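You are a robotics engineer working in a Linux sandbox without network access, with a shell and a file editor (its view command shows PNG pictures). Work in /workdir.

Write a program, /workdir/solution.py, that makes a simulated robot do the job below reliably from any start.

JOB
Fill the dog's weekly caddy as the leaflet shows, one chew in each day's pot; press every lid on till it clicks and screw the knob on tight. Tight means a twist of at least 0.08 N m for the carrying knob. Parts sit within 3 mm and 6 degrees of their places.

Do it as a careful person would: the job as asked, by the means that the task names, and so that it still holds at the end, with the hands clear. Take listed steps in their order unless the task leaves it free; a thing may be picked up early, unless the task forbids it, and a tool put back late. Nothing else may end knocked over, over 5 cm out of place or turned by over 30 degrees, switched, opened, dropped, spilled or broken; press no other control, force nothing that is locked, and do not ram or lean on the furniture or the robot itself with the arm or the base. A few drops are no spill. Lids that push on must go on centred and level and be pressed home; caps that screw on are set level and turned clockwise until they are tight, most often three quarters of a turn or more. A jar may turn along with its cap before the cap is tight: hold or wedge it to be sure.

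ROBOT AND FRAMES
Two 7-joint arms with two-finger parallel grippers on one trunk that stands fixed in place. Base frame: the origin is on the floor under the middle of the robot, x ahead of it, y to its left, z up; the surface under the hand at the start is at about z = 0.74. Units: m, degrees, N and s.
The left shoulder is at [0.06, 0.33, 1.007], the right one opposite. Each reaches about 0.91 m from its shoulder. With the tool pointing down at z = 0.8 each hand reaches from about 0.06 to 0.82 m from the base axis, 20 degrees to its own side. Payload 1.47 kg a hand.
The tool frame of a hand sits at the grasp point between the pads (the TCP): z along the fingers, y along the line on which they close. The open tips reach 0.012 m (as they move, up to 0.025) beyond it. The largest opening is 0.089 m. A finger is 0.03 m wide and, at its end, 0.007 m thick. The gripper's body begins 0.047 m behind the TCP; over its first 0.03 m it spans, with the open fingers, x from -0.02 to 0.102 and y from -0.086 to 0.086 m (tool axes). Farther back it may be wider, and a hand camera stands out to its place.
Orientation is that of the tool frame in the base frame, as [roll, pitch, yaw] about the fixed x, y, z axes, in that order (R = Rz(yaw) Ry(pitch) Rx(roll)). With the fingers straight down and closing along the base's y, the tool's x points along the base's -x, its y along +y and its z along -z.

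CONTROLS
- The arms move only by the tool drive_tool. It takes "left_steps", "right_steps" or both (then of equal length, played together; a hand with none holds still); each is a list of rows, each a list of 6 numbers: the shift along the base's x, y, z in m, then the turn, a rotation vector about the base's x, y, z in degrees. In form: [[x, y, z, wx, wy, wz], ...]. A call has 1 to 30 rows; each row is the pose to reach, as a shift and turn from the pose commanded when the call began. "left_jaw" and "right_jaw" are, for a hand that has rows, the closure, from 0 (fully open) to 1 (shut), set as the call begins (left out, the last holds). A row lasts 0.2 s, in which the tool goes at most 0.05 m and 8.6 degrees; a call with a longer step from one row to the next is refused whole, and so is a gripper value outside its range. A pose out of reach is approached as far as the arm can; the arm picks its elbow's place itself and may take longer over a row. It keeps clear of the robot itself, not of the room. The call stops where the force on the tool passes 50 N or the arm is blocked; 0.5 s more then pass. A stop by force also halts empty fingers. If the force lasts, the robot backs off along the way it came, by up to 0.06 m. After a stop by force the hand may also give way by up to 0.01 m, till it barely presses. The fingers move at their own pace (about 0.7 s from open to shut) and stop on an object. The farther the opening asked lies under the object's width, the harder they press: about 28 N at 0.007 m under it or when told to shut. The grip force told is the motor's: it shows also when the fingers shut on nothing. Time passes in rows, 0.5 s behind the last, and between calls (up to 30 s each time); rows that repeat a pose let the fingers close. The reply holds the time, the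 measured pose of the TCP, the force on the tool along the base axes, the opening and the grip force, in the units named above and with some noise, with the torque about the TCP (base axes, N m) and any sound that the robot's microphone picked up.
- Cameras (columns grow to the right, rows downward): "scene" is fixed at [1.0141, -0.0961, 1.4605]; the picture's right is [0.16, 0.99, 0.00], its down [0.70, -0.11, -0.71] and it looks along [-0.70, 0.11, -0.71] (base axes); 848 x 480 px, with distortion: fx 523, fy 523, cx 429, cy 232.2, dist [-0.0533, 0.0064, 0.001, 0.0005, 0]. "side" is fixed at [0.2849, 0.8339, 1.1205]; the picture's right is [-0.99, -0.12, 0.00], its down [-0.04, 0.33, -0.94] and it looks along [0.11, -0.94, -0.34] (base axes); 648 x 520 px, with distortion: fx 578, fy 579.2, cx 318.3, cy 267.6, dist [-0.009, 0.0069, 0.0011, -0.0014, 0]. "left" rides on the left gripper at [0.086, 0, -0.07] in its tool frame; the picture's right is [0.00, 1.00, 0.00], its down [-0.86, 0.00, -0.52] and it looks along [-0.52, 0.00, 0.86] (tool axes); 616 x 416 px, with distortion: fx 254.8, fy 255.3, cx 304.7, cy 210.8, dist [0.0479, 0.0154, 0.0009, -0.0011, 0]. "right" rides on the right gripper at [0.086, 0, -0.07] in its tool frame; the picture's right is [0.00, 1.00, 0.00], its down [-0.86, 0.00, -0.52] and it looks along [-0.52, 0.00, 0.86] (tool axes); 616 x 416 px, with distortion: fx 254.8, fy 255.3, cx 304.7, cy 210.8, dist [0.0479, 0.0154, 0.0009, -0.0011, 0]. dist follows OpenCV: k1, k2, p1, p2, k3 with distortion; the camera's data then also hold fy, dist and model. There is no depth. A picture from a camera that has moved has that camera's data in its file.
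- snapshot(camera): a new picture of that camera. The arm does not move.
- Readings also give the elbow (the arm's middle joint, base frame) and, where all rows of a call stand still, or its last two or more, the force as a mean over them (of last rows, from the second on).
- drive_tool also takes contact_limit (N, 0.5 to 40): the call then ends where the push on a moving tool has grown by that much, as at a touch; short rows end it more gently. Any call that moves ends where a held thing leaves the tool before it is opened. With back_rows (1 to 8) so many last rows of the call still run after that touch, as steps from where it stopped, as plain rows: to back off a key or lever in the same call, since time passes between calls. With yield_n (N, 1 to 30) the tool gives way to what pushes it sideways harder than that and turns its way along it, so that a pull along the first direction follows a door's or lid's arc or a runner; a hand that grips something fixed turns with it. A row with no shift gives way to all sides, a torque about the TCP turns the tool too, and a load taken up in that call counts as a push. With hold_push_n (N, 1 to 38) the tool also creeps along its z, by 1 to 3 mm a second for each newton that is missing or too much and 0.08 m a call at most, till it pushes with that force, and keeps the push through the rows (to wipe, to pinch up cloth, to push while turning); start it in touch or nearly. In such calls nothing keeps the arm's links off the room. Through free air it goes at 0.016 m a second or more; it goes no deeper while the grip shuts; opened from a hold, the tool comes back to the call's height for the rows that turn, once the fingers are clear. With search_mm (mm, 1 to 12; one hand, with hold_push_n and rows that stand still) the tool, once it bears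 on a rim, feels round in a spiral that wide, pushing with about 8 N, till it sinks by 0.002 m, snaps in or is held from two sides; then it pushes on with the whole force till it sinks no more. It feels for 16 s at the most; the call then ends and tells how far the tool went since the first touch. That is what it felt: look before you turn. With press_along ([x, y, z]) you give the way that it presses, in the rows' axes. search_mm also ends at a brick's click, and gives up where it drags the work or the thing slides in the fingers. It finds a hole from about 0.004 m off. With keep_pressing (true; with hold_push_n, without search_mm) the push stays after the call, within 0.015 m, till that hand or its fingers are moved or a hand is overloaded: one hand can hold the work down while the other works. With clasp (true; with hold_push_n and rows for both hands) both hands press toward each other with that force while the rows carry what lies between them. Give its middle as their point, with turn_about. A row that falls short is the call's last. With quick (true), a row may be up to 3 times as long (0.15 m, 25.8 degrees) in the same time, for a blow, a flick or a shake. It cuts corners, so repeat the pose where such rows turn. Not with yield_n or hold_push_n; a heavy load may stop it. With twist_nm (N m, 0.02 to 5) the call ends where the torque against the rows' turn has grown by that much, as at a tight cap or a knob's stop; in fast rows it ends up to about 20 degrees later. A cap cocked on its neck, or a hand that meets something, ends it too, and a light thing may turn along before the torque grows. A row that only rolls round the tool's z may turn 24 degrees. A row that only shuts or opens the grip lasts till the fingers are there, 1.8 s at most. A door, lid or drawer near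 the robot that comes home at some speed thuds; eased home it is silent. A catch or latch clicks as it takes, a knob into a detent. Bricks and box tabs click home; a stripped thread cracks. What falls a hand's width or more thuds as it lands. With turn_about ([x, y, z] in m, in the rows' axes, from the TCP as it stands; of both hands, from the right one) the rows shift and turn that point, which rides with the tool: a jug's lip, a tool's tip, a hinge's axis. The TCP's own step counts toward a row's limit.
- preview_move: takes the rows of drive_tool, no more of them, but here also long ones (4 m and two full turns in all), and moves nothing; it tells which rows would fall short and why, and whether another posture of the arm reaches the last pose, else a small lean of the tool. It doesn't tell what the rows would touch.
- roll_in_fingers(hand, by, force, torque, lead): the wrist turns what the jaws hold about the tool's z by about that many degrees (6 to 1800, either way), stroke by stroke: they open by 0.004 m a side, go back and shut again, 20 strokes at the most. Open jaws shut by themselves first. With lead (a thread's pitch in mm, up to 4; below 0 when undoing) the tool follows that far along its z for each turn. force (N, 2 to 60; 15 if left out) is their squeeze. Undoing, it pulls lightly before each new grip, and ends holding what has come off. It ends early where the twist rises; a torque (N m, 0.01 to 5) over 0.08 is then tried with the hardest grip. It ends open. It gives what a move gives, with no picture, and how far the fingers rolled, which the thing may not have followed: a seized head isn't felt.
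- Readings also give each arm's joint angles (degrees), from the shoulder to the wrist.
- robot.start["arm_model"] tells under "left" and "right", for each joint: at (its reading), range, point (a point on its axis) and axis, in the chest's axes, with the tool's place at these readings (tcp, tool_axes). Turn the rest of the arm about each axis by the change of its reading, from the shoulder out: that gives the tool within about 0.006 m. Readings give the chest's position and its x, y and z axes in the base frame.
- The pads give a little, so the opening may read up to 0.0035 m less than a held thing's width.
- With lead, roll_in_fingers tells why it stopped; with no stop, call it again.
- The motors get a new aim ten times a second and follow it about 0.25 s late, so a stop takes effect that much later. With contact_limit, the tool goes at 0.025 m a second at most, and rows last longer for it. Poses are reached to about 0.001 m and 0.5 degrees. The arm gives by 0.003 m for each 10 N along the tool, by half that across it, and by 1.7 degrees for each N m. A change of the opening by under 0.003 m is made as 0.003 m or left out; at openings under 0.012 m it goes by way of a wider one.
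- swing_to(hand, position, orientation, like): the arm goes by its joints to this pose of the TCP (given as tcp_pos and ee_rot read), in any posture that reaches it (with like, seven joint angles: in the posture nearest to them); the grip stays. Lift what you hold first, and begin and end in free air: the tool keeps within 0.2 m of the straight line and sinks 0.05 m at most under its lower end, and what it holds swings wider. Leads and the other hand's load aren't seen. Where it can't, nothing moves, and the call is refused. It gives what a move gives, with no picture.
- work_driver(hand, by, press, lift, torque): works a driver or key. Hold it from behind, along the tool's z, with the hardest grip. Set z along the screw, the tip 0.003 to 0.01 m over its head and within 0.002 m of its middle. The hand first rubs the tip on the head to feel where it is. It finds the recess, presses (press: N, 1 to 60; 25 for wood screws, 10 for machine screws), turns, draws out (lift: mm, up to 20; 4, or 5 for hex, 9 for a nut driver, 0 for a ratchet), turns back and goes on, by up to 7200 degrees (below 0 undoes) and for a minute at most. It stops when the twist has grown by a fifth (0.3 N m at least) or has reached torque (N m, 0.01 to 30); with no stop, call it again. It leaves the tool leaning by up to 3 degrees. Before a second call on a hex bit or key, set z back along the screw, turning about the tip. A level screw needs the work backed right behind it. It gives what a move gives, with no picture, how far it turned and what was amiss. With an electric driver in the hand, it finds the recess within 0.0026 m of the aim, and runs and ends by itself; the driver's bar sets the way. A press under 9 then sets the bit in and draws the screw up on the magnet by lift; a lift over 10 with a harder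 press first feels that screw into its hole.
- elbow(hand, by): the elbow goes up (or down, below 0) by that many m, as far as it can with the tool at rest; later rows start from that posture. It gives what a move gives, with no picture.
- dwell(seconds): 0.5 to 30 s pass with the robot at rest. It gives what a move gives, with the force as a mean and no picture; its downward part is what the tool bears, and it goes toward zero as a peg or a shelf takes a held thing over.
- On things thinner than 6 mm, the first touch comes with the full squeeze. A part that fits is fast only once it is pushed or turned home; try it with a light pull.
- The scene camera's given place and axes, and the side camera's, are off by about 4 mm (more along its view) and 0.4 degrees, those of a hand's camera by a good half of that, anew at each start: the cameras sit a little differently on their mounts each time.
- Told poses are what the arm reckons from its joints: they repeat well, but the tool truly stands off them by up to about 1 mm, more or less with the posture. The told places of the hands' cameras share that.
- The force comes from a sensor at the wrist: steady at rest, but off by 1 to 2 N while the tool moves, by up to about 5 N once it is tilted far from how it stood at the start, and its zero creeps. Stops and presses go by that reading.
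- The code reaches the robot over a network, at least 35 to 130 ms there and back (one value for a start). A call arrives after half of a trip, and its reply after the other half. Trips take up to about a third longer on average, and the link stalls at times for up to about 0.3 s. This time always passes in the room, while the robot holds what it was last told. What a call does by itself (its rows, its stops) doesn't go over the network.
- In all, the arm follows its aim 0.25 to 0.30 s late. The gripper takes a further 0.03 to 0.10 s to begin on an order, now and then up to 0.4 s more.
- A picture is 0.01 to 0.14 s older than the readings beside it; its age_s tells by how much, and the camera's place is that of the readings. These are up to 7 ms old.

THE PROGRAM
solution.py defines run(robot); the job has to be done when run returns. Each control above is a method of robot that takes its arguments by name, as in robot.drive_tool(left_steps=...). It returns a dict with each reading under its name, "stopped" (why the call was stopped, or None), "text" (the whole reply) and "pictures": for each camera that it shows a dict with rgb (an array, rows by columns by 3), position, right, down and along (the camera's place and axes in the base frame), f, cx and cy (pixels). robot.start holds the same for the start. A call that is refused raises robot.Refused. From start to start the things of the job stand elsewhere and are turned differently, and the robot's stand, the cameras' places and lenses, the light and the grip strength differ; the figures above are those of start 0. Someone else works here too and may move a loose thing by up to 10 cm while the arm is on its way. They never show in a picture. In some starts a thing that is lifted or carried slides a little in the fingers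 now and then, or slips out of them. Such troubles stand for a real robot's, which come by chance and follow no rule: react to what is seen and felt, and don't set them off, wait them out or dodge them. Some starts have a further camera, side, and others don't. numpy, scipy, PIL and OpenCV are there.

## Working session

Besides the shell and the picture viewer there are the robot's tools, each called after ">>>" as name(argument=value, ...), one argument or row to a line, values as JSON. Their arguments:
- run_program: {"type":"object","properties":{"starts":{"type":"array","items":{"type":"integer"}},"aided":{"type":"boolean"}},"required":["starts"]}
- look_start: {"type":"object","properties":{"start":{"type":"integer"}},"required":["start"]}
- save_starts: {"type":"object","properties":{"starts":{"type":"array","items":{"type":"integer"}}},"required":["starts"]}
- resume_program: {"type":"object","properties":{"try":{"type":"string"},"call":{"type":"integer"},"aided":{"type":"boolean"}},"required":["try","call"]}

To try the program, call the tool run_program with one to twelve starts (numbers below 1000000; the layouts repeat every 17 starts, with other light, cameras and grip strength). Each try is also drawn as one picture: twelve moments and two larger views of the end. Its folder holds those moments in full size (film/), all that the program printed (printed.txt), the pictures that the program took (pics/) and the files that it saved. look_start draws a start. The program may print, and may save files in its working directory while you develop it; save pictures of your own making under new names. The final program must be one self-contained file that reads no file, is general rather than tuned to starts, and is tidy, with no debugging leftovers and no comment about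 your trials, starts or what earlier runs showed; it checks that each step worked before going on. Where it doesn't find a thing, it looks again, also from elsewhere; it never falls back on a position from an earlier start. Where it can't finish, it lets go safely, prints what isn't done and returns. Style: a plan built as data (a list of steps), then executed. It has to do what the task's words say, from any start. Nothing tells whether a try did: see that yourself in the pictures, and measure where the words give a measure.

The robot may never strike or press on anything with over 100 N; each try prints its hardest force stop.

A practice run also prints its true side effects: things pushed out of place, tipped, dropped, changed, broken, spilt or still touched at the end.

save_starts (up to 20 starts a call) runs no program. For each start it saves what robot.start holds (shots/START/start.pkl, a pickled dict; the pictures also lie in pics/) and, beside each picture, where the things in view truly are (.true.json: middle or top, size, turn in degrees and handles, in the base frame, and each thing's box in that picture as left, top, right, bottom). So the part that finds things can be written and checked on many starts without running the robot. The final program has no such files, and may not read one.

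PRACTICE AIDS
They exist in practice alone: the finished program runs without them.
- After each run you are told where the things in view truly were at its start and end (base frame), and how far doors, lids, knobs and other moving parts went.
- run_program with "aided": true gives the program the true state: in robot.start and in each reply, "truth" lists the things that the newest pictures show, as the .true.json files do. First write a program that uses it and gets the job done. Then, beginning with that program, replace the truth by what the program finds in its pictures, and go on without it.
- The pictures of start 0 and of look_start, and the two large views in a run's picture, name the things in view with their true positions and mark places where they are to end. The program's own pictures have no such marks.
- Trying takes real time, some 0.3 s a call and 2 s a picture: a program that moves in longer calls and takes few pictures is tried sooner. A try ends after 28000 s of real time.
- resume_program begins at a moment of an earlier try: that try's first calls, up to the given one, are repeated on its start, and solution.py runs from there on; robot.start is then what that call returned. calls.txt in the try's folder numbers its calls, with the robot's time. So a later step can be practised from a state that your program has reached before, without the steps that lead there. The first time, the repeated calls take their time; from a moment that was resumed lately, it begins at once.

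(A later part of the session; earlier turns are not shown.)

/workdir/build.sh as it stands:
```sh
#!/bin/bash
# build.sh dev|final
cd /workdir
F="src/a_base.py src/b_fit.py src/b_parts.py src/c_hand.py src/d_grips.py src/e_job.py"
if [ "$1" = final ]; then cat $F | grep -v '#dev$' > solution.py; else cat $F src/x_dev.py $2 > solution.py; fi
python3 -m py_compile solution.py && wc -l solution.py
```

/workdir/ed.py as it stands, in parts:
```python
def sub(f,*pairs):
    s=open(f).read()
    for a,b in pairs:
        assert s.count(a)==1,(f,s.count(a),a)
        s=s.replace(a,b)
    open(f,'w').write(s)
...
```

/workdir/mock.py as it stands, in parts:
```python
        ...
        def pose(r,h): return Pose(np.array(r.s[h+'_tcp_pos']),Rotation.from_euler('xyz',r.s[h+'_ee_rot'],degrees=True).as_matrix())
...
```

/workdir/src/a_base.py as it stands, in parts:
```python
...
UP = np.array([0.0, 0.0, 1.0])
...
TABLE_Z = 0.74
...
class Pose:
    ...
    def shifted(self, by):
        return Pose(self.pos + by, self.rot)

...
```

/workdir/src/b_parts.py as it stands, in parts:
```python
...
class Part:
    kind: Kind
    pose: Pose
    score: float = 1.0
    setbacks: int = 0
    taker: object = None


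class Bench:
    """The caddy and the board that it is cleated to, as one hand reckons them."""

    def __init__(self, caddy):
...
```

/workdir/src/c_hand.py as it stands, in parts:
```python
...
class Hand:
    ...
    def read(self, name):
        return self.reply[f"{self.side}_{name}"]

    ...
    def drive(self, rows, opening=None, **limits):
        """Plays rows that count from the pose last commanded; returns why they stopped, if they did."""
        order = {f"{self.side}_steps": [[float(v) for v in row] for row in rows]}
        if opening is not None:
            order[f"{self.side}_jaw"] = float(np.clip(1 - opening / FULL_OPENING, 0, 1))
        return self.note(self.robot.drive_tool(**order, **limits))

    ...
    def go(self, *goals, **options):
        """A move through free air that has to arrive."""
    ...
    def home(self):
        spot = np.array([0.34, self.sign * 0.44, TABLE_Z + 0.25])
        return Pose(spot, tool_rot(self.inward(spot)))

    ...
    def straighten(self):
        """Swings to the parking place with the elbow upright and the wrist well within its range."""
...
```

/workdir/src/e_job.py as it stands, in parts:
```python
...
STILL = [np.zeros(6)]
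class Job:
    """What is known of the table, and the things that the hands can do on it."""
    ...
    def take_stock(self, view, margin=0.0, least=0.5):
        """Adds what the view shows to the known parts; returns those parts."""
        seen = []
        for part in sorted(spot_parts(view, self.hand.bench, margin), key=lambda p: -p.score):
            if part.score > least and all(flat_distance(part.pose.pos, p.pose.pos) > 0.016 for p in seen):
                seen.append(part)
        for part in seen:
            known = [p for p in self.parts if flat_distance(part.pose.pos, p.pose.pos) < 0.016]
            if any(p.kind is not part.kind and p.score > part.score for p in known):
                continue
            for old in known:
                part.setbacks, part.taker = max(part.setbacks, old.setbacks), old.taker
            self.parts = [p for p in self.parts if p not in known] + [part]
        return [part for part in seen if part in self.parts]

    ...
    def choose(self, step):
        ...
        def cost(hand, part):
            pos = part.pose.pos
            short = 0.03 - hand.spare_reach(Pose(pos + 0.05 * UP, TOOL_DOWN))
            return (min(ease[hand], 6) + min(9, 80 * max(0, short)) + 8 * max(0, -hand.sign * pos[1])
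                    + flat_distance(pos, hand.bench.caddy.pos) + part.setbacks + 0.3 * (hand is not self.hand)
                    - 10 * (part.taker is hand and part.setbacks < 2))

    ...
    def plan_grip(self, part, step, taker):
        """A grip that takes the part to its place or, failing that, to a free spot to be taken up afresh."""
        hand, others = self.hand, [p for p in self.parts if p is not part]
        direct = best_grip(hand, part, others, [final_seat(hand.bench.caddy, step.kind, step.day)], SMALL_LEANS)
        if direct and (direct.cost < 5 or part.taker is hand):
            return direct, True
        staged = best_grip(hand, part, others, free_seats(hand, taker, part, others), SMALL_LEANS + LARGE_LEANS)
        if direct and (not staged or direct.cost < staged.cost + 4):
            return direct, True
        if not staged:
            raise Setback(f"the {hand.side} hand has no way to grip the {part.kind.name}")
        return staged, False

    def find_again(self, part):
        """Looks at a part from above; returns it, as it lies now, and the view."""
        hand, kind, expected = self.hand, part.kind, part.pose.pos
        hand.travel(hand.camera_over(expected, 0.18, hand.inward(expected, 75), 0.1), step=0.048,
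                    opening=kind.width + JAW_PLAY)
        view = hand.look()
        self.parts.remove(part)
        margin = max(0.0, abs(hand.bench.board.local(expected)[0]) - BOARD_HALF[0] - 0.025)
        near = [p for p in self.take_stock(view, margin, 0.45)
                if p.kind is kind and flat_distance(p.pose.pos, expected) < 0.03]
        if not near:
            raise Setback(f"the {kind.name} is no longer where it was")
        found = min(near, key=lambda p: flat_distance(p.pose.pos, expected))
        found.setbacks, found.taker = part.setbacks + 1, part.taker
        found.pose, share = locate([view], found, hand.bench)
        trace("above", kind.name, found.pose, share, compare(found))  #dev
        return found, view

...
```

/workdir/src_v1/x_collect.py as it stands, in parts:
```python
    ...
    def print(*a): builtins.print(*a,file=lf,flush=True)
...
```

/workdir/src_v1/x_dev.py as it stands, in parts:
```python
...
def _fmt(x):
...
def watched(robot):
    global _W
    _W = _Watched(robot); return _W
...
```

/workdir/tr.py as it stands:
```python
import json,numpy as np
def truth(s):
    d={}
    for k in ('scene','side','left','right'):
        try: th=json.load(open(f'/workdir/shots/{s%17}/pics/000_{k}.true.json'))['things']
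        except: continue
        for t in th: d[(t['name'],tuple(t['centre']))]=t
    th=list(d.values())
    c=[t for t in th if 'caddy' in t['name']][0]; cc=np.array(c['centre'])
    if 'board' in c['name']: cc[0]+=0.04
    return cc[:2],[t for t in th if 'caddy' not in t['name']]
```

View /workdir/v/m.png

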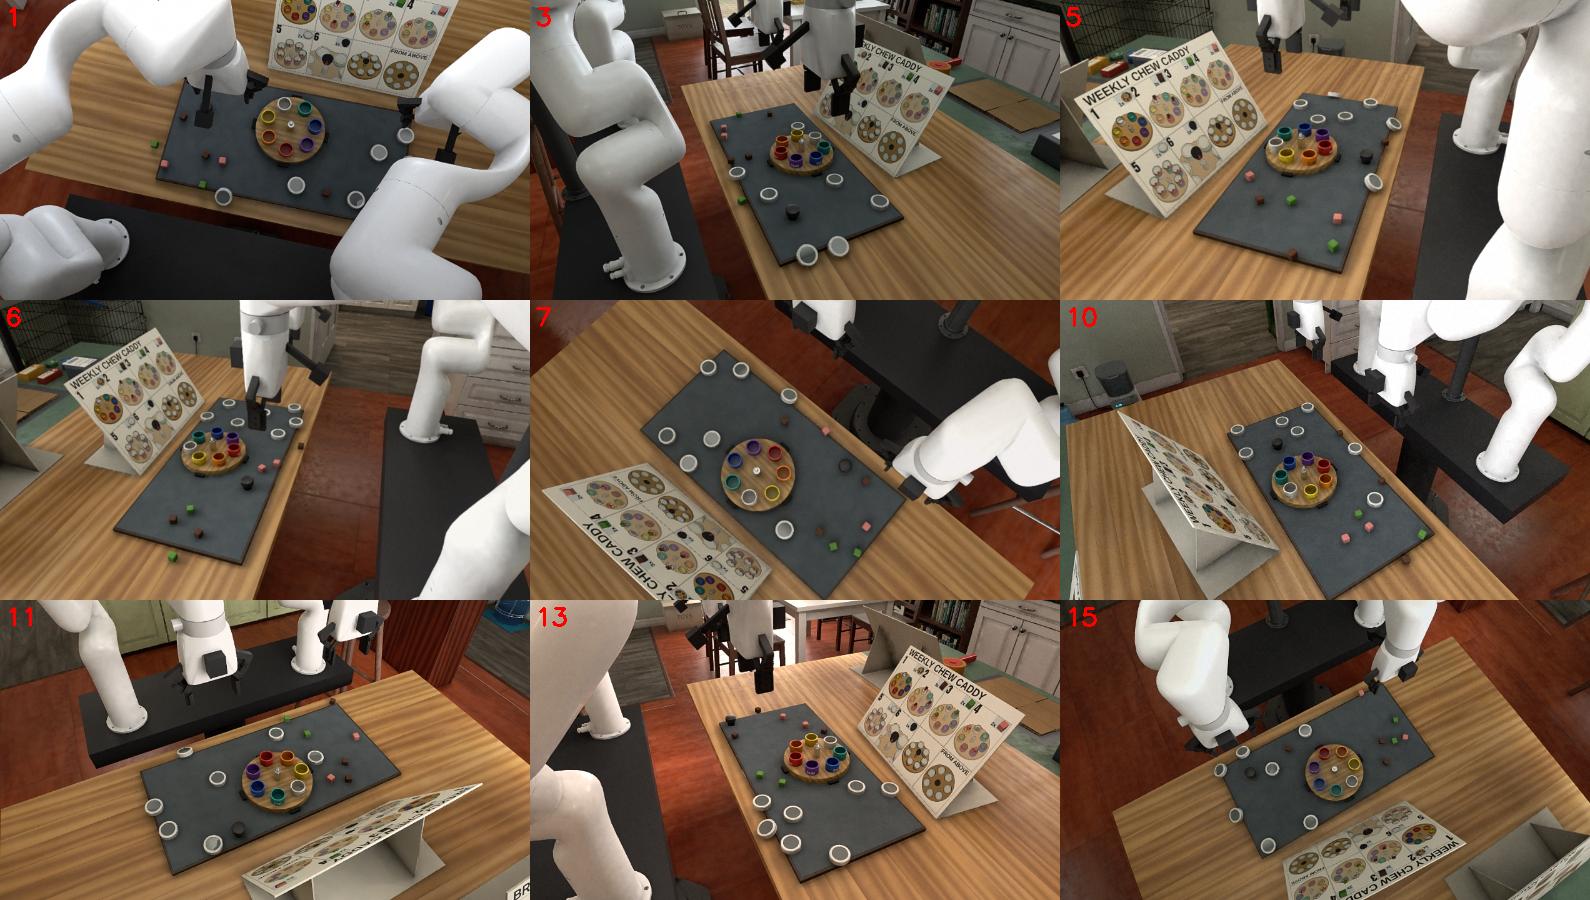

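```bash
cd /workdir && python3 - <<'E'
from ed import *
sub('src/b_parts.py',("""    setbacks: int = 0
    taker: object = None
""","""    setbacks: int = 0
    taker: object = None
    balked: tuple = ()

    def inherit(self, other):
        self.setbacks, self.taker, self.balked = max(self.setbacks, other.setbacks), other.taker, other.balked
"""))
sub('src/c_hand.py',("spot = np.array([0.34, self.sign * 0.44, TABLE_Z + 0.25])","spot = np.array([0.32, self.sign * 0.58, TABLE_Z + 0.25])"))
sub('src/e_job.py',
("                part.setbacks, part.taker = max(part.setbacks, old.setbacks), old.taker\n","                part.inherit(old)\n"),
("        found.setbacks, found.taker = part.setbacks + 1, part.taker\n","        found.inherit(part)\n        found.setbacks += 1\n"),
("""                    - 10 * (part.taker is hand and part.setbacks < 2))""","""                    + 20 * part.balked.count(hand) - 10 * (part.taker is hand and part.setbacks < 2))"""),
("""        if not staged:
            raise""","""        if not staged:
            part.balked += (hand,)
            raise"""))
E
./build.sh dev && timeout 570 python3 mock.py | cut -c1-330
```

```text
1571 solution.py
0 placed 15 t 707 cpu 3 staged 0 L/R 8 7 [] []
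1 placed 15 t 692 cpu 3 staged 0 L/R 8 7 [] []
2 placed 15 t 736 cpu 4 staged 2 L/R 11 6 [] []
3 placed 15 t 711 cpu 3 staged 0 L/R 6 9 [] [" put a probiotic chew in the Fri pot Setback('the right hand has no way to grip the probio"]
4 placed 15 t 697 cpu 3 staged 0 L/R 8 7 [] []
5 placed 15 t 695 cpu 3 staged 0 L/R 7 8 [] [" press a lid on the Sun pot Setback('the right hand has no way to grip the lid')"]
6 placed 15 t 709 cpu 3 staged 0 L/R 8 7 [] []
7 placed 15 t 708 cpu 3 staged 0 L/R 3 12 [] []
8 placed 15 t 696 cpu 3 staged 0 L/R 2 13 [] []
9 placed 15 t 714 cpu 4 staged 1 L/R 9 7 [] []
10 placed 15 t 667 cpu 3 staged 0 L/R 10 5 [] []
11 placed 15 t 714 cpu 4 staged 1 L/R 9 7 [] [" put a joint chew in the Sat pot Setback('the left hand has no way to grip the joint chew'"]
12 placed 15 t 677 cpu 3 staged 0 L/R 7 8 [] []
13 placed 15 t 702 cpu 3 staged 0 L/R 4 11 [] []
14 placed 15 t 682 cpu 3 staged 0 L/R 7 8 [] []
15 placed 15 t 724 cpu 4 staged 1 L/R 4 12 [] []
16 placed 15 t 683 cpu 3 staged 0 L/R 7 8 ['reach-0.003'] []
```

```bash
cd /workdir && (timeout 280 python3 mock.py "[0,2,3,5,6,7,11,13]" slip | cut -c1-400; timeout 280 python3 mock.py "[0,2,5,6,10]" nosnap | cut -c1-400)
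```

```text
0 placed 15 t 728 cpu 3 staged 0 L/R 9 8 [] [" put a salmon chew in the Wed pot Setback('the left hand was the held thing left the tool'", " put a salmon chew in the Wed pot Setback('the salmon chew is no longer where it was')", " press a lid on the Tue pot Setback('the right hand was the held thing left the tool')"]
2 placed 15 t 756 cpu 4 staged 2 L/R 12 6 [] [" press a lid on the Mon pot Setback('the left hand was the held thing left the tool')", " press a lid on the Mon pot Setback('the lid is no longer where it was')"]
3 placed 15 t 796 cpu 4 staged 0 L/R 6 14 [] [" put a joint chew in the Mon pot Setback('the right hand was the held thing left the tool'", " put a joint chew in the Mon pot Setback('the joint chew is no longer where it was')", " put a joint chew in the Thu pot Setback('the right hand was the held thing left the tool'", " put a joint chew in the Thu pot Setback('the joint chew is no longer where i
5 placed 15 t 827 cpu 4 staged 0 L/R 10 12 [] [" put a joint chew in the Thu pot Setback('the left hand was the held thing left the tool')", " put a joint chew in the Thu pot Setback('the left hand was the held thing left the tool')", " put a salmon chew in the Wed pot Setback('the left hand was the held thing left the tool'", " put a salmon chew in the Wed pot Setback('the left hand was the held 
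6 placed 15 t 882 cpu 5 staged 1 L/R 13 11 [] [" put a joint chew in the Sat pot Setback('the left hand was the held thing left the tool')", " put a joint chew in the Sat pot Setback('the joint chew is no longer where it was')", " put a probiotic chew in the Tue pot Setback('the left hand was the held thing left the to", " put a probiotic chew in the Tue pot Setback('the probiotic chew is no longe
7 placed 15 t 776 cpu 4 staged 0 L/R 3 17 [] [" put a salmon chew in the Wed pot Setback('the right hand was the held thing left the tool", " put a salmon chew in the Wed pot Setback('the salmon chew is no longer where it was')", " put a salmon chew in the Wed pot Setback('the right hand was the held thing left the tool", " put a salmon chew in the Wed pot Setback('the salmon chew is no longer whe
11 placed 15 t 850 cpu 5 staged 1 L/R 16 9 [] [" put a joint chew in the Mon pot Setback('the left hand was the held thing left the tool')", " put a joint chew in the Mon pot Setback('the left hand was the held thing left the tool')", " put a joint chew in the Mon pot Setback('the left hand was the held thing left the tool')", " put a joint chew in the Sat pot Setback('the joint chew is no longer 
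13 placed 15 t 802 cpu 4 staged 0 L/R 5 15 [] [" put a joint chew in the Thu pot Setback('the right hand was the held thing left the tool'", " put a joint chew in the Thu pot Setback('the joint chew is no longer where it was')", " put a joint chew in the Thu pot Setback('the right hand was the held thing left the tool'", " put a joint chew in the Thu pot Setback('the joint chew is no longer where 
0 placed 15 t 1178 cpu 5 staged 0 L/R 10 8 [] [" press a lid on the Tue pot Setback('the lid does not click on')", " press a lid on the Wed pot Setback('the lid does not click on')", " press a lid on the Wed pot Setback('the lid does not click on')"]
2 placed 15 t 1323 cpu 6 staged 2 L/R 13 8 [] [" press a lid on the Mon pot Setback('the lid does not click on')", " press a lid on the Thu pot Setback('the lid does not click on')", " press a lid on the Thu pot Setback('the lid does not click on')", " press a lid on the Sun pot Setback('the lid does not click on')"]
5 placed 15 t 830 cpu 4 staged 0 L/R 7 8 [] [" press a lid on the Sun pot Setback('the right hand has no way to grip the lid')"]
6 placed 15 t 1038 cpu 4 staged 0 L/R 9 7 [] [" press a lid on the Wed pot Setback('the lid does not click on')"]
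10 placed 15 t 801 cpu 3 staged 0 L/R 10 5 [] []
```

```bash
cd /workdir && cat > src/x_probe.py <<'E'

def run(robot):
    robot = watched(robot)
    job = Job(robot)
    for h in job.hands:
        h.straighten(); print(h.side, _fmt(h.pose), h.read("joint angles"))
    h = job.hands[0]
    h.go(h.pose.shifted(0.1*UP))
    for kw in (dict(hold_push_n=20, press_along=[0, 0, -1], yield_n=2), dict(hold_push_n=9, search_mm=4), dict(hold_push_n=1)):
        try:
            print(kw, h.drive(3*STILL, **kw), _fmt(h.pose), h.reply["time"])
        except robot.Refused as e:
            print(kw, "REFUSED", e)
        h.go(h.home.shifted(0.1*UP))
    try:
        print(h.drive([[0,0,0,0,0,-2]]*3, hold_push_n=12), _fmt(h.pose))
        print(h.drive([[0,0,0,0,0,5],[0,0,0,0,0,10]], turn_about=[0.01,0,0]), _fmt(h.pose))
    except robot.Refused as e:
        print("REFUSED", e)
E
./build.sh dev src/x_probe.py
```

```text
1590 solution.py
```

>>> run_program(
  starts=[0],
  aided=true,
)

```text
start 0: the program ran to its end; ended at 27 s after 11 calls; force stops 0; side effects: none; picture: runs/012_start0/film.png
truly, at the start (base frame, m): joint chew middle [0.369, -0.041, 0.76], turned -76.0 degrees; probiotic chew middle [0.355, 0.233, 0.76], turned 16.0 degrees; salmon chew middle [0.459, 0.323, 0.76], turned 117.0 degrees; joint chew middle [0.369, 0.194, 0.76], turned -116.0 degrees; probiotic chew middle [0.552, 0.197, 0.76], turned 98.0 degrees; joint chew middle [0.342, 0.332, 0.76], turned 69.0 degrees; salmon chew middle [0.28, -0.008, 0.749], turned 96.0 degrees; window lid middle [0.297, -0.267, 0.758], turned -113.0 degrees; window lid middle [0.48, -0.285, 0.758], turned 24.0 degrees; window lid middle [0.289, 0.048, 0.755], turned -92.0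 degrees; window lid middle [0.366, -0.267, 0.758], turned -177.0 degrees; window lid middle [0.563, -0.188, 0.758], turned 177.0 degrees; window lid middle [0.446, -0.139, 0.758], turned 102.0 degrees; window lid middle [0.288, -0.099, 0.755], turned -133.0 degrees; carrying knob middle [0.522, 0.253, 0.767], turned 82.0 degrees; weekly chew caddy middle [0.495, 0.03, 0.783], turned -90.0 degrees
truly, at the end (base frame, m): joint chew middle [0.369, -0.041, 0.76], turned -76.0 degrees; probiotic chew middle [0.355, 0.233, 0.76], turned 16.0 degrees; salmon chew middle [0.459, 0.323, 0.76], turned 117.0 degrees; joint chew middle [0.369, 0.194, 0.76], turned -116.0 degrees; probiotic chew middle [0.552, 0.197, 0.76], turned 98.0 degrees; joint chew middle [0.342, 0.332, 0.76], turned 69.0 degrees; salmon chew middle [0.28, -0.008, 0.749], turned 96.0 degrees; window lid middle [0.297, -0.267, 0.758], turned -113.0 degrees; window lid middle [0.48, -0.285, 0.758], turned 24.0 degrees; window lid middle [0.289, 0.048, 0.755], turned -92.0 degrees; window lid middle [0.366, -0.267, 0.758], turned -177.0 degrees; window lid middle [0.563, -0.188, 0.758], turned 177.0 degrees; window lid middle [0.446, -0.139, 0.758], turned 102.0 degrees; window lid middle [0.288, -0.099, 0.755], turned -133.0 degrees; carrying knob middle [0.522, 0.253, 0.767], turned 82.0 degrees
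left <[319.6, 580.0, 989.9] ax[-0.1, 0.2] h-46.1> [-34.4, -22.4, -8.2, 134.9, -3.6, 67.2, -86.8]
right <[319.2, -580.5, 989.8] ax[0.1, 0.2] h45.8> [-34.7, -22.2, -8.3, 134.8, -3.2, 67.3, -87.0]
{'hold_push_n': 20, 'press_along': [0, 0, -1], 'yield_n': 2} None <[319.7, 580.0, 1072.0] ax[-0.1, -0.1] h-46.2> 8.1
{'hold_push_n': 9, 'search_mm': 4} None <[320.4, 580.0, 1009.9] ax[-0.1, -0.1] h-46.2> 21.6
{'hold_push_n': 1} None <[320.2, 579.6, 1088.4] ax[0.1, 0.1] h-46.0> 24.2
None <[319.2, 580.0, 1075.0] ax[0.1, 0.1] h-48.0>
None <[320.1, 578.9, 1075.0] ax[0.1, 0.2] h-38.0>
```

```bash
cd /workdir && ./build.sh dev
```

```text
1571 solution.py
```

>>> run_program(
  starts=[7,9,11,12,14,17,20,22,23,36],
  aided=true,
)

```text
start 7: the program ran to its end; ended at 679 s after 394 calls; force stops 0; side effects: none; picture: runs/013_start7/film.png
truly, at the start (base frame, m): joint chew middle [0.431, 0.093, 0.76], turned 5.0 degrees; probiotic chew middle [0.605, 0.133, 0.76], turned 55.0 degrees; salmon chew middle [0.396, -0.067, 0.76], turned -98.0 degrees; joint chew middle [0.6, 0.086, 0.76], turned -171.0 degrees; probiotic chew middle [0.579, 0.185, 0.76], turned -162.0 degrees; joint chew middle [0.447, -0.165, 0.76], turned 96.0 degrees; salmon chew middle [0.517, 0.163, 0.76], turned 93.0 degrees; window lid middle [0.691, -0.272, 0.758], turned -97.0 degrees; window lid middle [0.677, -0.367, 0.758], turned -11.0 degrees; window lid middle [0.653, 0.02, 0.758], turned -121.0 degrees; window lid middle [0.383, -0.206, 0.754], turned -90.0 degrees; window lid middle [0.606, -0.273, 0.758], turned 120.0 degrees; window lid middle [0.467, -0.426, 0.758], turned 94.0 degrees; window lid middle [0.414, -0.353, 0.758], turned 6.0 degrees; carrying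 knob middle [0.437, 0.03, 0.767], turned 146.0 degrees; chew caddy parts board middle [0.555, -0.12, 0.75], turned -90.0 degrees
truly, at the end (base frame, m): joint chew middle [0.609, -0.181, 0.778], turned -2.0 degrees; probiotic chew middle [0.556, -0.068, 0.778], turned 89.0 degrees; salmon chew middle [0.515, 0.02, 0.76], turned -90.0 degrees; joint chew middle [0.654, -0.092, 0.778], turned 180.0 degrees; probiotic chew middle [0.653, -0.147, 0.778], turned 179.0 degrees; joint chew middle [0.531, -0.117, 0.778], turned 89.0 degrees; salmon chew middle [0.517, 0.163, 0.76], turned 93.0 degrees; window lid middle [0.608, -0.182, 0.791], turned 139.0 degrees; window lid middle [0.677, -0.367, 0.758], turned -11.0 degrees; window lid middle [0.653, 0.02, 0.758], turned -121.0 degrees; window lid middle [0.383, -0.206, 0.753], turned -90.0 degrees; window lid middle [0.534, -0.258, 0.758], turned 120.0 degrees; window lid middle [0.467, -0.426, 0.758], turned 94.0 degrees; window lid middle [0.414, -0.353, 0.758], turned 6.0 degrees; carrying knob middle [0.595, -0.119, 0.819], turned 115.0 degrees
Not done: put a salmon chew in the Wed pot (the right hand fell short of its goal)
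Not done: square up the Wed chew (an earlier step failed)
Not done: put a salmon chew in the Sun pot (the right hand fell short of its goal)
Not done: square up the Sun chew (an earlier step failed)
Not done: press a lid on the Mon pot (the right hand fell short of its goal)
Not done: press a lid on the Tue pot (the right hand fell short of its goal)
Not done: press a lid on the Wed pot (an earlier step failed)
Not done: press a lid on the Thu pot (the right hand fell short of its goal)
Not done: press a lid on the Fri pot (the right hand fell short of its goal)
Not done: press a lid on the Sun pot (an earlier step failed)

start 9: the program ran to its end; ended at 724 s after 364 calls; force stops 0; side effects: none; picture: runs/013_start9/film.png
truly, at the start (base frame, m): joint chew middle [0.455, 0.179, 0.76], turned 94.0 degrees; probiotic chew middle [0.35, -0.073, 0.76], turned 101.0 degrees; salmon chew middle [0.494, 0.289, 0.76], turned -168.0 degrees; joint chew middle [0.492, 0.183, 0.76], turned 62.0 degrees; probiotic chew middle [0.577, 0.239, 0.76], turned 144.0 degrees; joint chew middle [0.389, 0.293, 0.76], turned -39.0 degrees; salmon chew middle [0.535, 0.177, 0.76], turned -119.0 degrees; window lid middle [0.585, 0.119, 0.758], turned 122.0 degrees; window lid middle [0.391, -0.203, 0.758], turned -87.0 degrees; window lid middle [0.638, -0.217, 0.758], turned -78.0 degrees; window lid middle [0.337, -0.32, 0.755], turned 68.0 degrees; window lid middle [0.547, -0.234, 0.758], turned 161.0 degrees; window lid middle [0.637, -0.321, 0.758], turned 43.0 degrees; window lid middle [0.482, -0.307, 0.758], turned -166.0 degrees; carrying knob middle [0.597, 0.186, 0.767], turned 161.0 degrees; weekly chew caddy middle [0.545, -0.02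, 0.783], turned -90.0 degrees
truly, at the end (base frame, m): joint chew middle [0.604, 0.008, 0.778], turned 90.0 degrees; probiotic chew middle [0.604, -0.047, 0.778], turned 90.0 degrees; salmon chew middle [0.506, -0.07, 0.778], turned 180.0 degrees; joint chew middle [0.482, -0.02, 0.778], turned 1.0 degrees; probiotic chew middle [0.506, 0.031, 0.778], turned 90.0 degrees; joint chew middle [0.56, -0.081, 0.778], turned -89.0 degrees; salmon chew middle [0.559, 0.043, 0.778], turned -90.0 degrees; window lid middle [0.482, -0.019, 0.791], turned 107.0 degrees; window lid middle [0.603, 0.009, 0.791], turned -75.0 degrees; window lid middle [0.56, 0.043, 0.791], turned 179.0 degrees; window lid middle [0.506, -0.069, 0.791], turned 94.0 degrees; window lid middle [0.505, 0.031, 0.791], turned -175.0 degrees; window lid middle [0.56, -0.081, 0.791], turned -34.0 degrees; window lid middle [0.603, -0.047, 0.791], turned -146.0 degrees; carrying knob middle [0.546, -0.019, 0.819], turned 146.0 degrees

start 11: the program ran to its end; ended at 704 s after 361 calls; force stops 0; side effects: none; picture: runs/013_start11/film.png
truly, at the start (base frame, m): joint chew middle [0.281, 0.292, 0.749], turned 40.0 degrees; probiotic chew middle [0.298, 0.113, 0.76], turned -109.0 degrees; salmon chew middle [0.454, 0.258, 0.76], turned -101.0 degrees; joint chew middle [0.519, 0.177, 0.76], turned 50.0 degrees; probiotic chew middle [0.382, 0.136, 0.76], turned 76.0 degrees; joint chew middle [0.571, 0.152, 0.76], turned -28.0 degrees; salmon chew middle [0.55, 0.11, 0.76], turned -162.0 degrees; window lid middle [0.34, 0.055, 0.758], turned 16.0 degrees; window lid middle [0.286, -0.207, 0.755], turned -25.0 degrees; window lid middle [0.419, -0.157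, 0.758], turned 171.0 degrees; window lid middle [0.591, -0.233, 0.758], turned 57.0 degrees; window lid middle [0.431, -0.331, 0.758], turned -102.0 degrees; window lid middle [0.51, -0.316, 0.758], turned 28.0 degrees; window lid middle [0.469, 0.112, 0.758], turned -15.0 degrees; carrying knob middle [0.587, -0.167, 0.767], turned 72.0 degrees; weekly chew caddy middle [0.495, -0.02, 0.783], turned -90.0 degrees
truly, at the end (base frame, m): joint chew middle [0.51, -0.081, 0.778], turned 1.0 degrees; probiotic chew middle [0.553, -0.046, 0.778], turned -89.0 degrees; salmon chew middle [0.458, -0.067, 0.778], turned -89.0 degrees; joint chew middle [0.553, 0.009, 0.778], turned 89.0 degrees; probiotic chew middle [0.455, 0.031, 0.778], turned 90.0 degrees; joint chew middle [0.432, -0.018, 0.778], turned 1.0 degrees; salmon chew middle [0.509, 0.043, 0.778], turned -180.0 degrees; window lid middle [0.454, 0.031, 0.791], turned 27.0 degrees; window lid middle [0.553, -0.046, 0.791], turned -19.0 degrees; window lid middle [0.509, 0.044, 0.791], turned -172.0 degrees; window lid middle [0.552, 0.009, 0.791], turned 38.0 degrees; window lid middle [0.455, -0.069, 0.791], turned -67.0 degrees; window lid middle [0.509, -0.081, 0.791], turned 55.0 degrees; window lid middle [0.431, -0.019, 0.791], turned -30.0 degrees; carrying knob middle [0.495, -0.019, 0.819], turned 98.0 degrees

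start 12: the program ran to its end; ended at 699 s after 336 calls; force stops 0; side effects: none; picture: runs/013_start12/film.png
truly, at the start (base frame, m): joint chew middle [0.642, 0.148, 0.76], turned 64.0 degrees; probiotic chew middle [0.428, 0.285, 0.76], turned 54.0 degrees; salmon chew middle [0.578, 0.189, 0.76], turned 68.0 degrees; joint chew middle [0.431, -0.112, 0.76], turned 20.0 degrees; probiotic chew middle [0.522, 0.331, 0.76], turned -74.0 degrees; joint chew middle [0.414, 0.164, 0.76], turned 81.0 degrees; salmon chew middle [0.428, 0.124, 0.76], turned -109.0 degrees; window lid middle [0.445, 0.07, 0.758], turned 134.0 degrees; window lid middle [0.494, -0.139, 0.758], turned 149.0 degrees; window lid middle [0.524, -0.3, 0.754], turned -1.0 degrees; window lid middle [0.431, -0.286, 0.758], turned -89.0 degrees; window lid middle [0.698, -0.181, 0.758], turned -15.0 degrees; window lid middle [0.617, -0.256, 0.758], turned -91.0 degrees; window lid middle [0.571, -0.118, 0.758], turned 82.0 degrees; carrying knob middle [0.381, -0.015, 0.755], turned 114.0 degrees; chew caddy parts board middle [0.555, 0.03, 0.75], turned -90.0 degrees
truly, at the end (base frame, m): joint chew middle [0.655, 0.054, 0.778], turned 87.0 degrees; probiotic chew middle [0.558, 0.081, 0.778], turned -2.0 degrees; salmon chew middle [0.614, 0.092, 0.778], turned 87.0 degrees; joint chew middle [0.532, 0.032, 0.778], turned -4.0 degrees; probiotic chew middle [0.652, 0.0, 0.778], turned -93.0 degrees; joint chew middle [0.608, -0.034, 0.778], turned 88.0 degrees; salmon chew middle [0.553, -0.018, 0.778], turned -93.0 degrees; window lid middle [0.532, 0.032, 0.791], turned 101.0 degrees; window lid middle [0.613, 0.091, 0.791], turned 165.0 degrees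; window lid middle [0.607, -0.034, 0.791], turned -66.0 degrees; window lid middle [0.553, -0.019, 0.791], turned -55.0 degrees; window lid middle [0.654, 0.054, 0.791], turned -52.0 degrees; window lid middle [0.652, -0.001, 0.791], turned -75.0 degrees; window lid middle [0.558, 0.081, 0.791], turned 74.0 degrees; carrying knob middle [0.596, 0.029, 0.819], turned 96.0 degrees

start 14: the program ran to its end; ended at 702 s after 354 calls; force stops 0; side effects: none; picture: runs/013_start14/film.png
truly, at the start (base frame, m): joint chew middle [0.373, 0.051, 0.748], turned -52.0 degrees; probiotic chew middle [0.575, 0.257, 0.76], turned -52.0 degrees; salmon chew middle [0.602, 0.31, 0.76], turned -99.0 degrees; joint chew middle [0.66, 0.235, 0.76], turned 74.0 degrees; probiotic chew middle [0.514, 0.367, 0.748], turned -29.0 degrees; joint chew middle [0.409, 0.215, 0.76], turned -150.0 degrees; salmon chew middle [0.441, 0.025, 0.76], turned -111.0 degrees; window lid middle [0.412, -0.224, 0.758], turned 170.0 degrees; window lid middle [0.529, -0.158, 0.758], turned 2.0 degrees; window lid middle [0.678, -0.099, 0.758], turned 97.0 degrees; window lid middle [0.486, -0.241, 0.758], turned 96.0 degrees; window lid middle [0.682, -0.173, 0.758], turned -61.0 degrees; window lid middle [0.592, -0.286, 0.758], turned -170.0 degrees; window lid middle [0.597, -0.188, 0.758], turned -84.0 degrees; carrying knob middle [0.415, -0.083, 0.767], turned -127.0 degrees; chew caddy parts board middle [0.555, 0.03, 0.75], turned -90.0 degrees
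truly, at the end (base frame, m): joint chew middle [0.654, 0.057, 0.778], turned -2.0 degrees; probiotic chew middle [0.558, 0.081, 0.778], turned -92.0 degrees; salmon chew middle [0.555, -0.018, 0.778], turned -91.0 degrees; joint chew middle [0.532, 0.032, 0.778], turned 90.0 degrees; probiotic chew middle [0.654, 0.002, 0.778], turned -141.0 degrees; joint chew middle [0.609, -0.032, 0.778], turned 178.0 degrees; salmon chew middle [0.612, 0.092, 0.778], turned -91.0 degrees; window lid middle [0.609, -0.032, 0.791], turned -178.0 degrees; window lid middle [0.557, 0.082, 0.791], turned 10.0 degrees; window lid middle [0.532, 0.032, 0.791], turned 111.0 degrees; window lid middle [0.653, 0.002, 0.791], turned 111.0 degrees; window lid middle [0.654, 0.057, 0.791], turned -54.0 degrees; window lid middle [0.555, -0.018, 0.791], turned -135.0 degrees; window lid middle [0.612, 0.093, 0.791], turned -68.0 degrees; carrying knob middle [0.596, 0.031, 0.819], turned -129.0 degrees

start 17: the program ran to its end; ended at 692 s after 351 calls; force stops 0; side effects: none; picture: runs/013_start17/film.png
truly, at the start (base frame, m): joint chew middle [0.369, -0.041, 0.76], turned -76.0 degrees; probiotic chew middle [0.355, 0.233, 0.76], turned 16.0 degrees; salmon chew middle [0.459, 0.323, 0.76], turned 117.0 degrees; joint chew middle [0.369, 0.194, 0.76], turned -116.0 degrees; probiotic chew middle [0.552, 0.197, 0.76], turned 98.0 degrees; joint chew middle [0.342, 0.332, 0.76], turned 69.0 degrees; salmon chew middle [0.28, -0.008, 0.749], turned 96.0 degrees; window lid middle [0.297, -0.267, 0.758], turned -113.0 degrees; window lid middle [0.48, -0.285, 0.758], turned 24.0 degrees; window lid middle [0.289, 0.048, 0.755], turned -92.0 degrees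; window lid middle [0.366, -0.267, 0.758], turned -177.0 degrees; window lid middle [0.563, -0.188, 0.758], turned 177.0 degrees; window lid middle [0.446, -0.139, 0.758], turned 102.0 degrees; window lid middle [0.288, -0.099, 0.755], turned -133.0 degrees; carrying knob middle [0.522, 0.253, 0.767], turned 82.0 degrees; weekly chew caddy middle [0.495, 0.03, 0.783], turned -90.0 degrees
truly, at the end (base frame, m): joint chew middle [0.432, 0.032, 0.778], turned -90.0 degrees; probiotic chew middle [0.553, 0.004, 0.778], turned 0.0 degrees; salmon chew middle [0.455, -0.019, 0.778], turned 90.0 degrees; joint chew middle [0.553, 0.058, 0.778], turned -90.0 degrees; probiotic chew middle [0.457, 0.082, 0.778], turned 89.0 degrees; joint chew middle [0.509, -0.031, 0.778], turned 0.0 degrees; salmon chew middle [0.51, 0.094, 0.778], turned 88.0 degrees; window lid middle [0.455, -0.019, 0.791], turned -91.0 degrees; window lid middle [0.553, 0.003, 0.791], turned 41.0 degrees; window lid middle [0.431, 0.031, 0.791], turned -169.0 degrees; window lid middle [0.509, -0.032, 0.791], turned -165.0 degrees; window lid middle [0.51, 0.093, 0.791], turned -137.0 degrees; window lid middle [0.456, 0.081, 0.791], turned 125.0 degrees; window lid middle [0.553, 0.058, 0.791], turned 144.0 degrees; carrying knob middle [0.495, 0.031, 0.819], turned 69.0 degrees

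start 20: the program ran to its end; ended at 785 s after 376 calls; force stops 0; side effects: none; picture: runs/013_start20/film.png
truly, at the start (base frame, m): joint chew middle [0.35, -0.069, 0.76], turned -167.0 degrees; probiotic chew middle [0.396, 0.181, 0.76], turned -179.0 degrees; salmon chew middle [0.313, 0.066, 0.76], turned -23.0 degrees; joint chew middle [0.299, -0.066, 0.76], turned 154.0 degrees; probiotic chew middle [0.281, -0.224, 0.748], turned -68.0 degrees; joint chew middle [0.495, 0.141, 0.76], turned -109.0 degrees; salmon chew middle [0.325, 0.116, 0.76], turned 168.0 degrees; window lid middle [0.525, -0.262, 0.758], turned 75.0 degrees; window lid middle [0.584, -0.38, 0.758], turned 40.0 degrees; window lid middle [0.299, -0.126, 0.758], turned 3.0 degrees; window lid middle [0.347, -0.243, 0.758], turned -47.0 degrees; window lid middle [0.355, -0.446, 0.756], turned -15.0 degrees; window lid middle [0.426, -0.452, 0.754], turned -158.0 degrees; window lid middle [0.549, 0.024, 0.758], turned 41.0 degrees; carrying knob middle [0.373, -0.331, 0.767], turned 27.0 degrees; weekly chew caddy middle [0.495, -0.12, 0.783], turned -90.0 degrees
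truly, at the end (base frame, m): joint chew middle [0.431, -0.118, 0.778], turned -180.0 degrees; probiotic chew middle [0.455, -0.069, 0.778], turned 180.0 degrees; salmon chew middle [0.508, -0.056, 0.778], turned 1.0 degrees; joint chew middle [0.552, -0.091, 0.778], turned 90.0 degrees; probiotic chew middle [0.552, -0.146, 0.778], turned -90.0 degrees; joint chew middle [0.509, -0.181, 0.778], turned -90.0 degrees; salmon chew middle [0.454, -0.168, 0.778], turned -178.0 degrees; window lid middle [0.454, -0.069, 0.791], turned 38.0 degrees; window lid middle [0.552, -0.147, 0.791], turned 32.0 degrees; window lid middle [0.552, -0.091, 0.791], turned -17.0 degrees; window lid middle [0.508, -0.057, 0.791], turned -16.0 degrees; window lid middle [0.454, -0.169, 0.791], turned 27.0 degrees; window lid middle [0.508, -0.181, 0.791], turned -85.0 degrees; window lid middle [0.43, -0.119, 0.791], turned 26.0 degrees; carrying knob middle [0.494, -0.119, 0.819], turned 57.0 degrees

start 22: the program ran to its end; ended at 842 s after 398 calls; force stops 0; side effects: none; picture: runs/013_start22/film.png
truly, at the start (base frame, m): joint chew middle [0.517, 0.082, 0.76], turned 44.0 degrees; probiotic chew middle [0.449, 0.063, 0.76], turned -36.0 degrees; salmon chew middle [0.575, 0.015, 0.76], turned 60.0 degrees; joint chew middle [0.296, -0.22, 0.76], turned -49.0 degrees; probiotic chew middle [0.325, 0.155, 0.76], turned -117.0 degrees; joint chew middle [0.393, 0.198, 0.76], turned -119.0 degrees; salmon chew middle [0.337, 0.084, 0.76], turned 12.0 degrees; window lid middle [0.291, -0.056, 0.757], turned -26.0 degrees; window lid middle [0.505, -0.444, 0.757], turned -26.0 degrees; window lid middle [0.587, -0.35, 0.758], turned -159.0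 degrees; window lid middle [0.433, -0.317, 0.758], turned 37.0 degrees; window lid middle [0.38, -0.421, 0.758], turned -46.0 degrees; window lid middle [0.29, -0.325, 0.756], turned 109.0 degrees; window lid middle [0.505, -0.277, 0.758], turned 0.0 degrees; carrying knob middle [0.327, -0.133, 0.767], turned -175.0 degrees; weekly chew caddy middle [0.495, -0.12, 0.783], turned -90.0 degrees
truly, at the end (base frame, m): joint chew middle [0.553, -0.094, 0.778], turned 0.0 degrees; probiotic chew middle [0.455, -0.071, 0.778], turned -1.0 degrees; salmon chew middle [0.508, -0.059, 0.778], turned 92.0 degrees; joint chew middle [0.432, -0.119, 0.778], turned -91.0 degrees; probiotic chew middle [0.552, -0.15, 0.778], turned -90.0 degrees; joint chew middle [0.509, -0.182, 0.778], turned -89.0 degrees; salmon chew middle [0.456, -0.169, 0.778], turned 0.0 degrees; window lid middle [0.509, -0.059, 0.791], turned -51.0 degrees; window lid middle [0.552, -0.094, 0.791], turned 10.0 degrees; window lid middle [0.508, -0.184, 0.791], turned -159.0 degrees; window lid middle [0.455, -0.071, 0.791], turned 61.0 degrees; window lid middle [0.551, -0.149, 0.791], turned -11.0 degrees; window lid middle [0.288, -0.325, 0.755], turned 109.0 degrees; window lid middle [0.43, -0.12, 0.791], turned 14.0 degrees; carrying knob middle [0.494, -0.121, 0.819], turned 175.0 degrees
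Not done: press a lid on the Sun pot (the left hand fell short of its goal)

start 23: the program ran to its end; ended at 615 s after 380 calls; force stops 0; side effects: doses lid1 is still touched; picture: runs/013_start23/film.png
truly, at the start (base frame, m): joint chew middle [0.413, -0.135, 0.748], turned -82.0 degrees; probiotic chew middle [0.593, 0.326, 0.748], turned 86.0 degrees; salmon chew middle [0.457, -0.023, 0.76], turned -4.0 degrees; joint chew middle [0.635, 0.241, 0.76], turned -71.0 degrees; probiotic chew middle [0.61, 0.201, 0.76], turned -155.0 degrees; joint chew middle [0.561, 0.26, 0.76], turned 75.0 degrees; salmon chew middle [0.49, 0.009, 0.76], turned 155.0 degrees; window lid middle [0.452, -0.242, 0.758], turned -29.0 degrees; window lid middle [0.745, -0.193, 0.758], turned 53.0 degrees; window lid middle [0.633, -0.184, 0.758], turned 36.0 degrees; window lid middle [0.569, -0.265, 0.758], turned 143.0 degrees; window lid middle [0.478, -0.329, 0.758], turned 23.0 degrees; window lid middle [0.706, -0.292, 0.758], turned 117.0 degrees; window lid middle [0.491, -0.162, 0.758], turned 179.0 degrees; carrying knob middle [0.507, 0.082, 0.767], turned -84.0 degrees; chew caddy parts board middle [0.605, -0.02, 0.75], turned -90.0 degrees
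truly, at the end (base frame, m): joint chew middle [0.582, -0.019, 0.778], turned -91.0 degrees; probiotic chew middle [0.702, -0.047, 0.778], turned 36.0 degrees; salmon chew middle [0.606, -0.069, 0.778], turned 0.0 degrees; joint chew middle [0.703, 0.008, 0.778], turned -90.0 degrees; probiotic chew middle [0.606, 0.031, 0.778], turned 179.0 degrees; joint chew middle [0.66, -0.082, 0.778], turned 89.0 degrees; salmon chew middle [0.659, 0.043, 0.778], turned -180.0 degrees; window lid middle [0.703, 0.008, 0.791], turned -4.0 degrees; window lid middle [0.544, -0.16, 0.779], turned -97.0 degrees; window lid middle [0.581, -0.02, 0.791], turned 51.0 degrees; window lid middle [0.659, -0.082, 0.791], turned 140.0 degrees; window lid middle [0.703, -0.047, 0.791], turned 42.0 degrees; window lid middle [0.66, 0.043, 0.791], turned 148.0 degrees; window lid middle [0.606, 0.03, 0.791], turned -172.0 degrees; carrying knob middle [0.507, 0.082, 0.767], turned -84.0 degrees; chew caddy parts board middle [0.605, -0.02, 0.75], turned -90.0 degrees
Not done: press a lid on the Sun pot (the right hand fell short of its goal)
Not done: screw the knob on tight (the right hand fell short of its goal)
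Not done: take the hands clear (the right hand fell short of its goal)

start 36: the program ran to its end; ended at 792 s after 400 calls; force stops 0; side effects: none; picture: runs/013_start36/film.png
truly, at the start (base frame, m): joint chew middle [0.363, 0.135, 0.76], turned 66.0 degrees; probiotic chew middle [0.306, 0.049, 0.76], turned -70.0 degrees; salmon chew middle [0.308, -0.006, 0.76], turned 28.0 degrees; joint chew middle [0.324, 0.166, 0.76], turned 158.0 degrees; probiotic chew middle [0.395, 0.238, 0.76], turned 143.0 degrees; joint chew middle [0.486, 0.252, 0.76], turned 21.0 degrees; salmon chew middle [0.442, 0.112, 0.76], turned -35.0 degrees; window lid middle [0.462, -0.336, 0.758], turned -144.0 degrees; window lid middle [0.397, -0.262, 0.758], turned -115.0 degrees; window lid middle [0.607, -0.244, 0.758], turned -76.0 degrees; window lid middle [0.534, -0.328, 0.758], turned 19.0 degrees; window lid middle [0.288, -0.218, 0.755], turned 86.0 degrees; window lid middle [0.333, -0.097, 0.758], turned -83.0 degrees; window lid middle [0.553, 0.192, 0.758], turned 111.0 degrees; carrying knob middle [0.36, 0.401, 0.756], turned 170.0 degrees; weekly chew caddy middle [0.495, -0.02, 0.783], turned -90.0 degrees
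truly, at the end (base frame, m): joint chew middle [0.432, -0.023, 0.778], turned 90.0 degrees; probiotic chew middle [0.456, 0.027, 0.778], turned 0.0 degrees; salmon chew middle [0.456, -0.072, 0.778], turned 90.0 degrees; joint chew middle [0.552, 0.007, 0.778], turned -180.0 degrees; probiotic chew middle [0.553, -0.048, 0.778], turned -180.0 degrees; joint chew middle [0.511, -0.083, 0.778], turned 0.0 degrees; salmon chew middle [0.509, 0.041, 0.778], turned 0.0 degrees; window lid middle [0.456, -0.071, 0.791], turned -107.0 degrees; window lid middle [0.553, -0.048, 0.791], turned -96.0 degrees; window lid middle [0.509, 0.042, 0.791], turned -58.0 degrees; window lid middle [0.51, -0.083, 0.791], turned 46.0 degrees; window lid middle [0.553, 0.007, 0.791], turned 124.0 degrees; window lid middle [0.455, 0.029, 0.791], turned -88.0 degrees; window lid middle [0.431, -0.021, 0.791], turned 81.0 degrees; carrying knob middle [0.495, -0.021, 0.819], turned 113.0 degrees
```

```bash
cd /workdir && ls runs/013_start7; for s in 7 9 11 12 14 17 20 22 23 36; do echo "== $s"; grep SETBACK runs/013_start$s/log.txt | cut -c1-150 | awk '{k=$0; sub(/^[^]]*\]/,"",k); if(k!=p) print; p=k}' | head -12; done
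```

```text
calls.txt
film
film.png
log.txt
meta.pkl
pics
printed.txt
replies.txt
solution.py
== 7
[140 225s p37] SETBACK put a salmon chew in the Wed pot Setback('the right hand fell short of its goal')
[167 253s p37] SETBACK put a salmon chew in the Sun pot Setback('the right hand fell short of its goal')
[194 286s p37] SETBACK press a lid on the Mon pot Setback('the right hand fell short of its goal')
[221 315s p37] SETBACK press a lid on the Tue pot Setback('the right hand fell short of its goal')
[247 344s p37] SETBACK press a lid on the Thu pot Setback('the right hand fell short of its goal')
[276 377s p37] SETBACK press a lid on the Fri pot Setback('the right hand fell short of its goal')
[302 403s p37] SETBACK press a lid on the Sat pot Setback('the right hand fell short of its goal')
[325 437s p39] SETBACK press a lid on the Sat pot Setback('the fingers missed the lid')
[347 472s p43] SETBACK screw the knob on tight Setback('the right hand has no way to grip the knob')
== 9
== 11
[63 99s p20] SETBACK put a joint chew in the Sat pot Setback('the left hand has no way to grip the joint chew')
[317 500s p69] SETBACK screw the knob on tight Setback('the right hand was stopped in row 4 (right hand): the held thing left the tool; the commanded 
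[319 502s p70] SETBACK screw the knob on tight Setback('the knob is no longer where it was')
== 12
== 14
[28 47s p12] SETBACK put a joint chew in the Mon pot Setback('the joint chew has moved')
== 17
[302 484s p66] SETBACK screw the knob on tight Setback('the left hand was stopped in row 5 (left hand): the held thing left the tool; the commanded po
[304 486s p67] SETBACK screw the knob on tight Setback('the knob is no longer where it was')
== 20
[160 263s p42] SETBACK put a salmon chew in the Sun pot Setback('the fingers missed the salmon chew')
[163 267s p43] SETBACK put a salmon chew in the Sun pot Setback('the salmon chew is no longer where it was')
[227 363s p55] SETBACK press a lid on the Wed pot Setback('the right hand fell short of its goal')
== 22
[49 83s p17] SETBACK put a joint chew in the Thu pot Setback('the joint chew has moved')
[52 86s p18] SETBACK put a joint chew in the Thu pot Setback('the joint chew is no longer where it was')
[244 389s p60] SETBACK press a lid on the Thu pot Setback('the lid has slid in the fingers')
[312 507s p70] SETBACK press a lid on the Sun pot Setback('the right hand has no way to grip the lid')
[318 522s p71] SETBACK press a lid on the Sun pot Setback('the left hand fell short of its goal')
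== 23
[221 353s p54] SETBACK press a lid on the Wed pot Setback('the fingers missed the lid')
[310 505s p68] SETBACK press a lid on the Sun pot Setback('the right hand fell short of its goal')
[334 540s p68] SETBACK screw the knob on tight Setback('the right hand fell short of its goal')
[359 584s p68] SETBACK take the hands clear Setback('the right hand fell short of its goal')
== 36
[242 376s p58] SETBACK press a lid on the Thu pot Setback('the lid has slid in the fingers')
```

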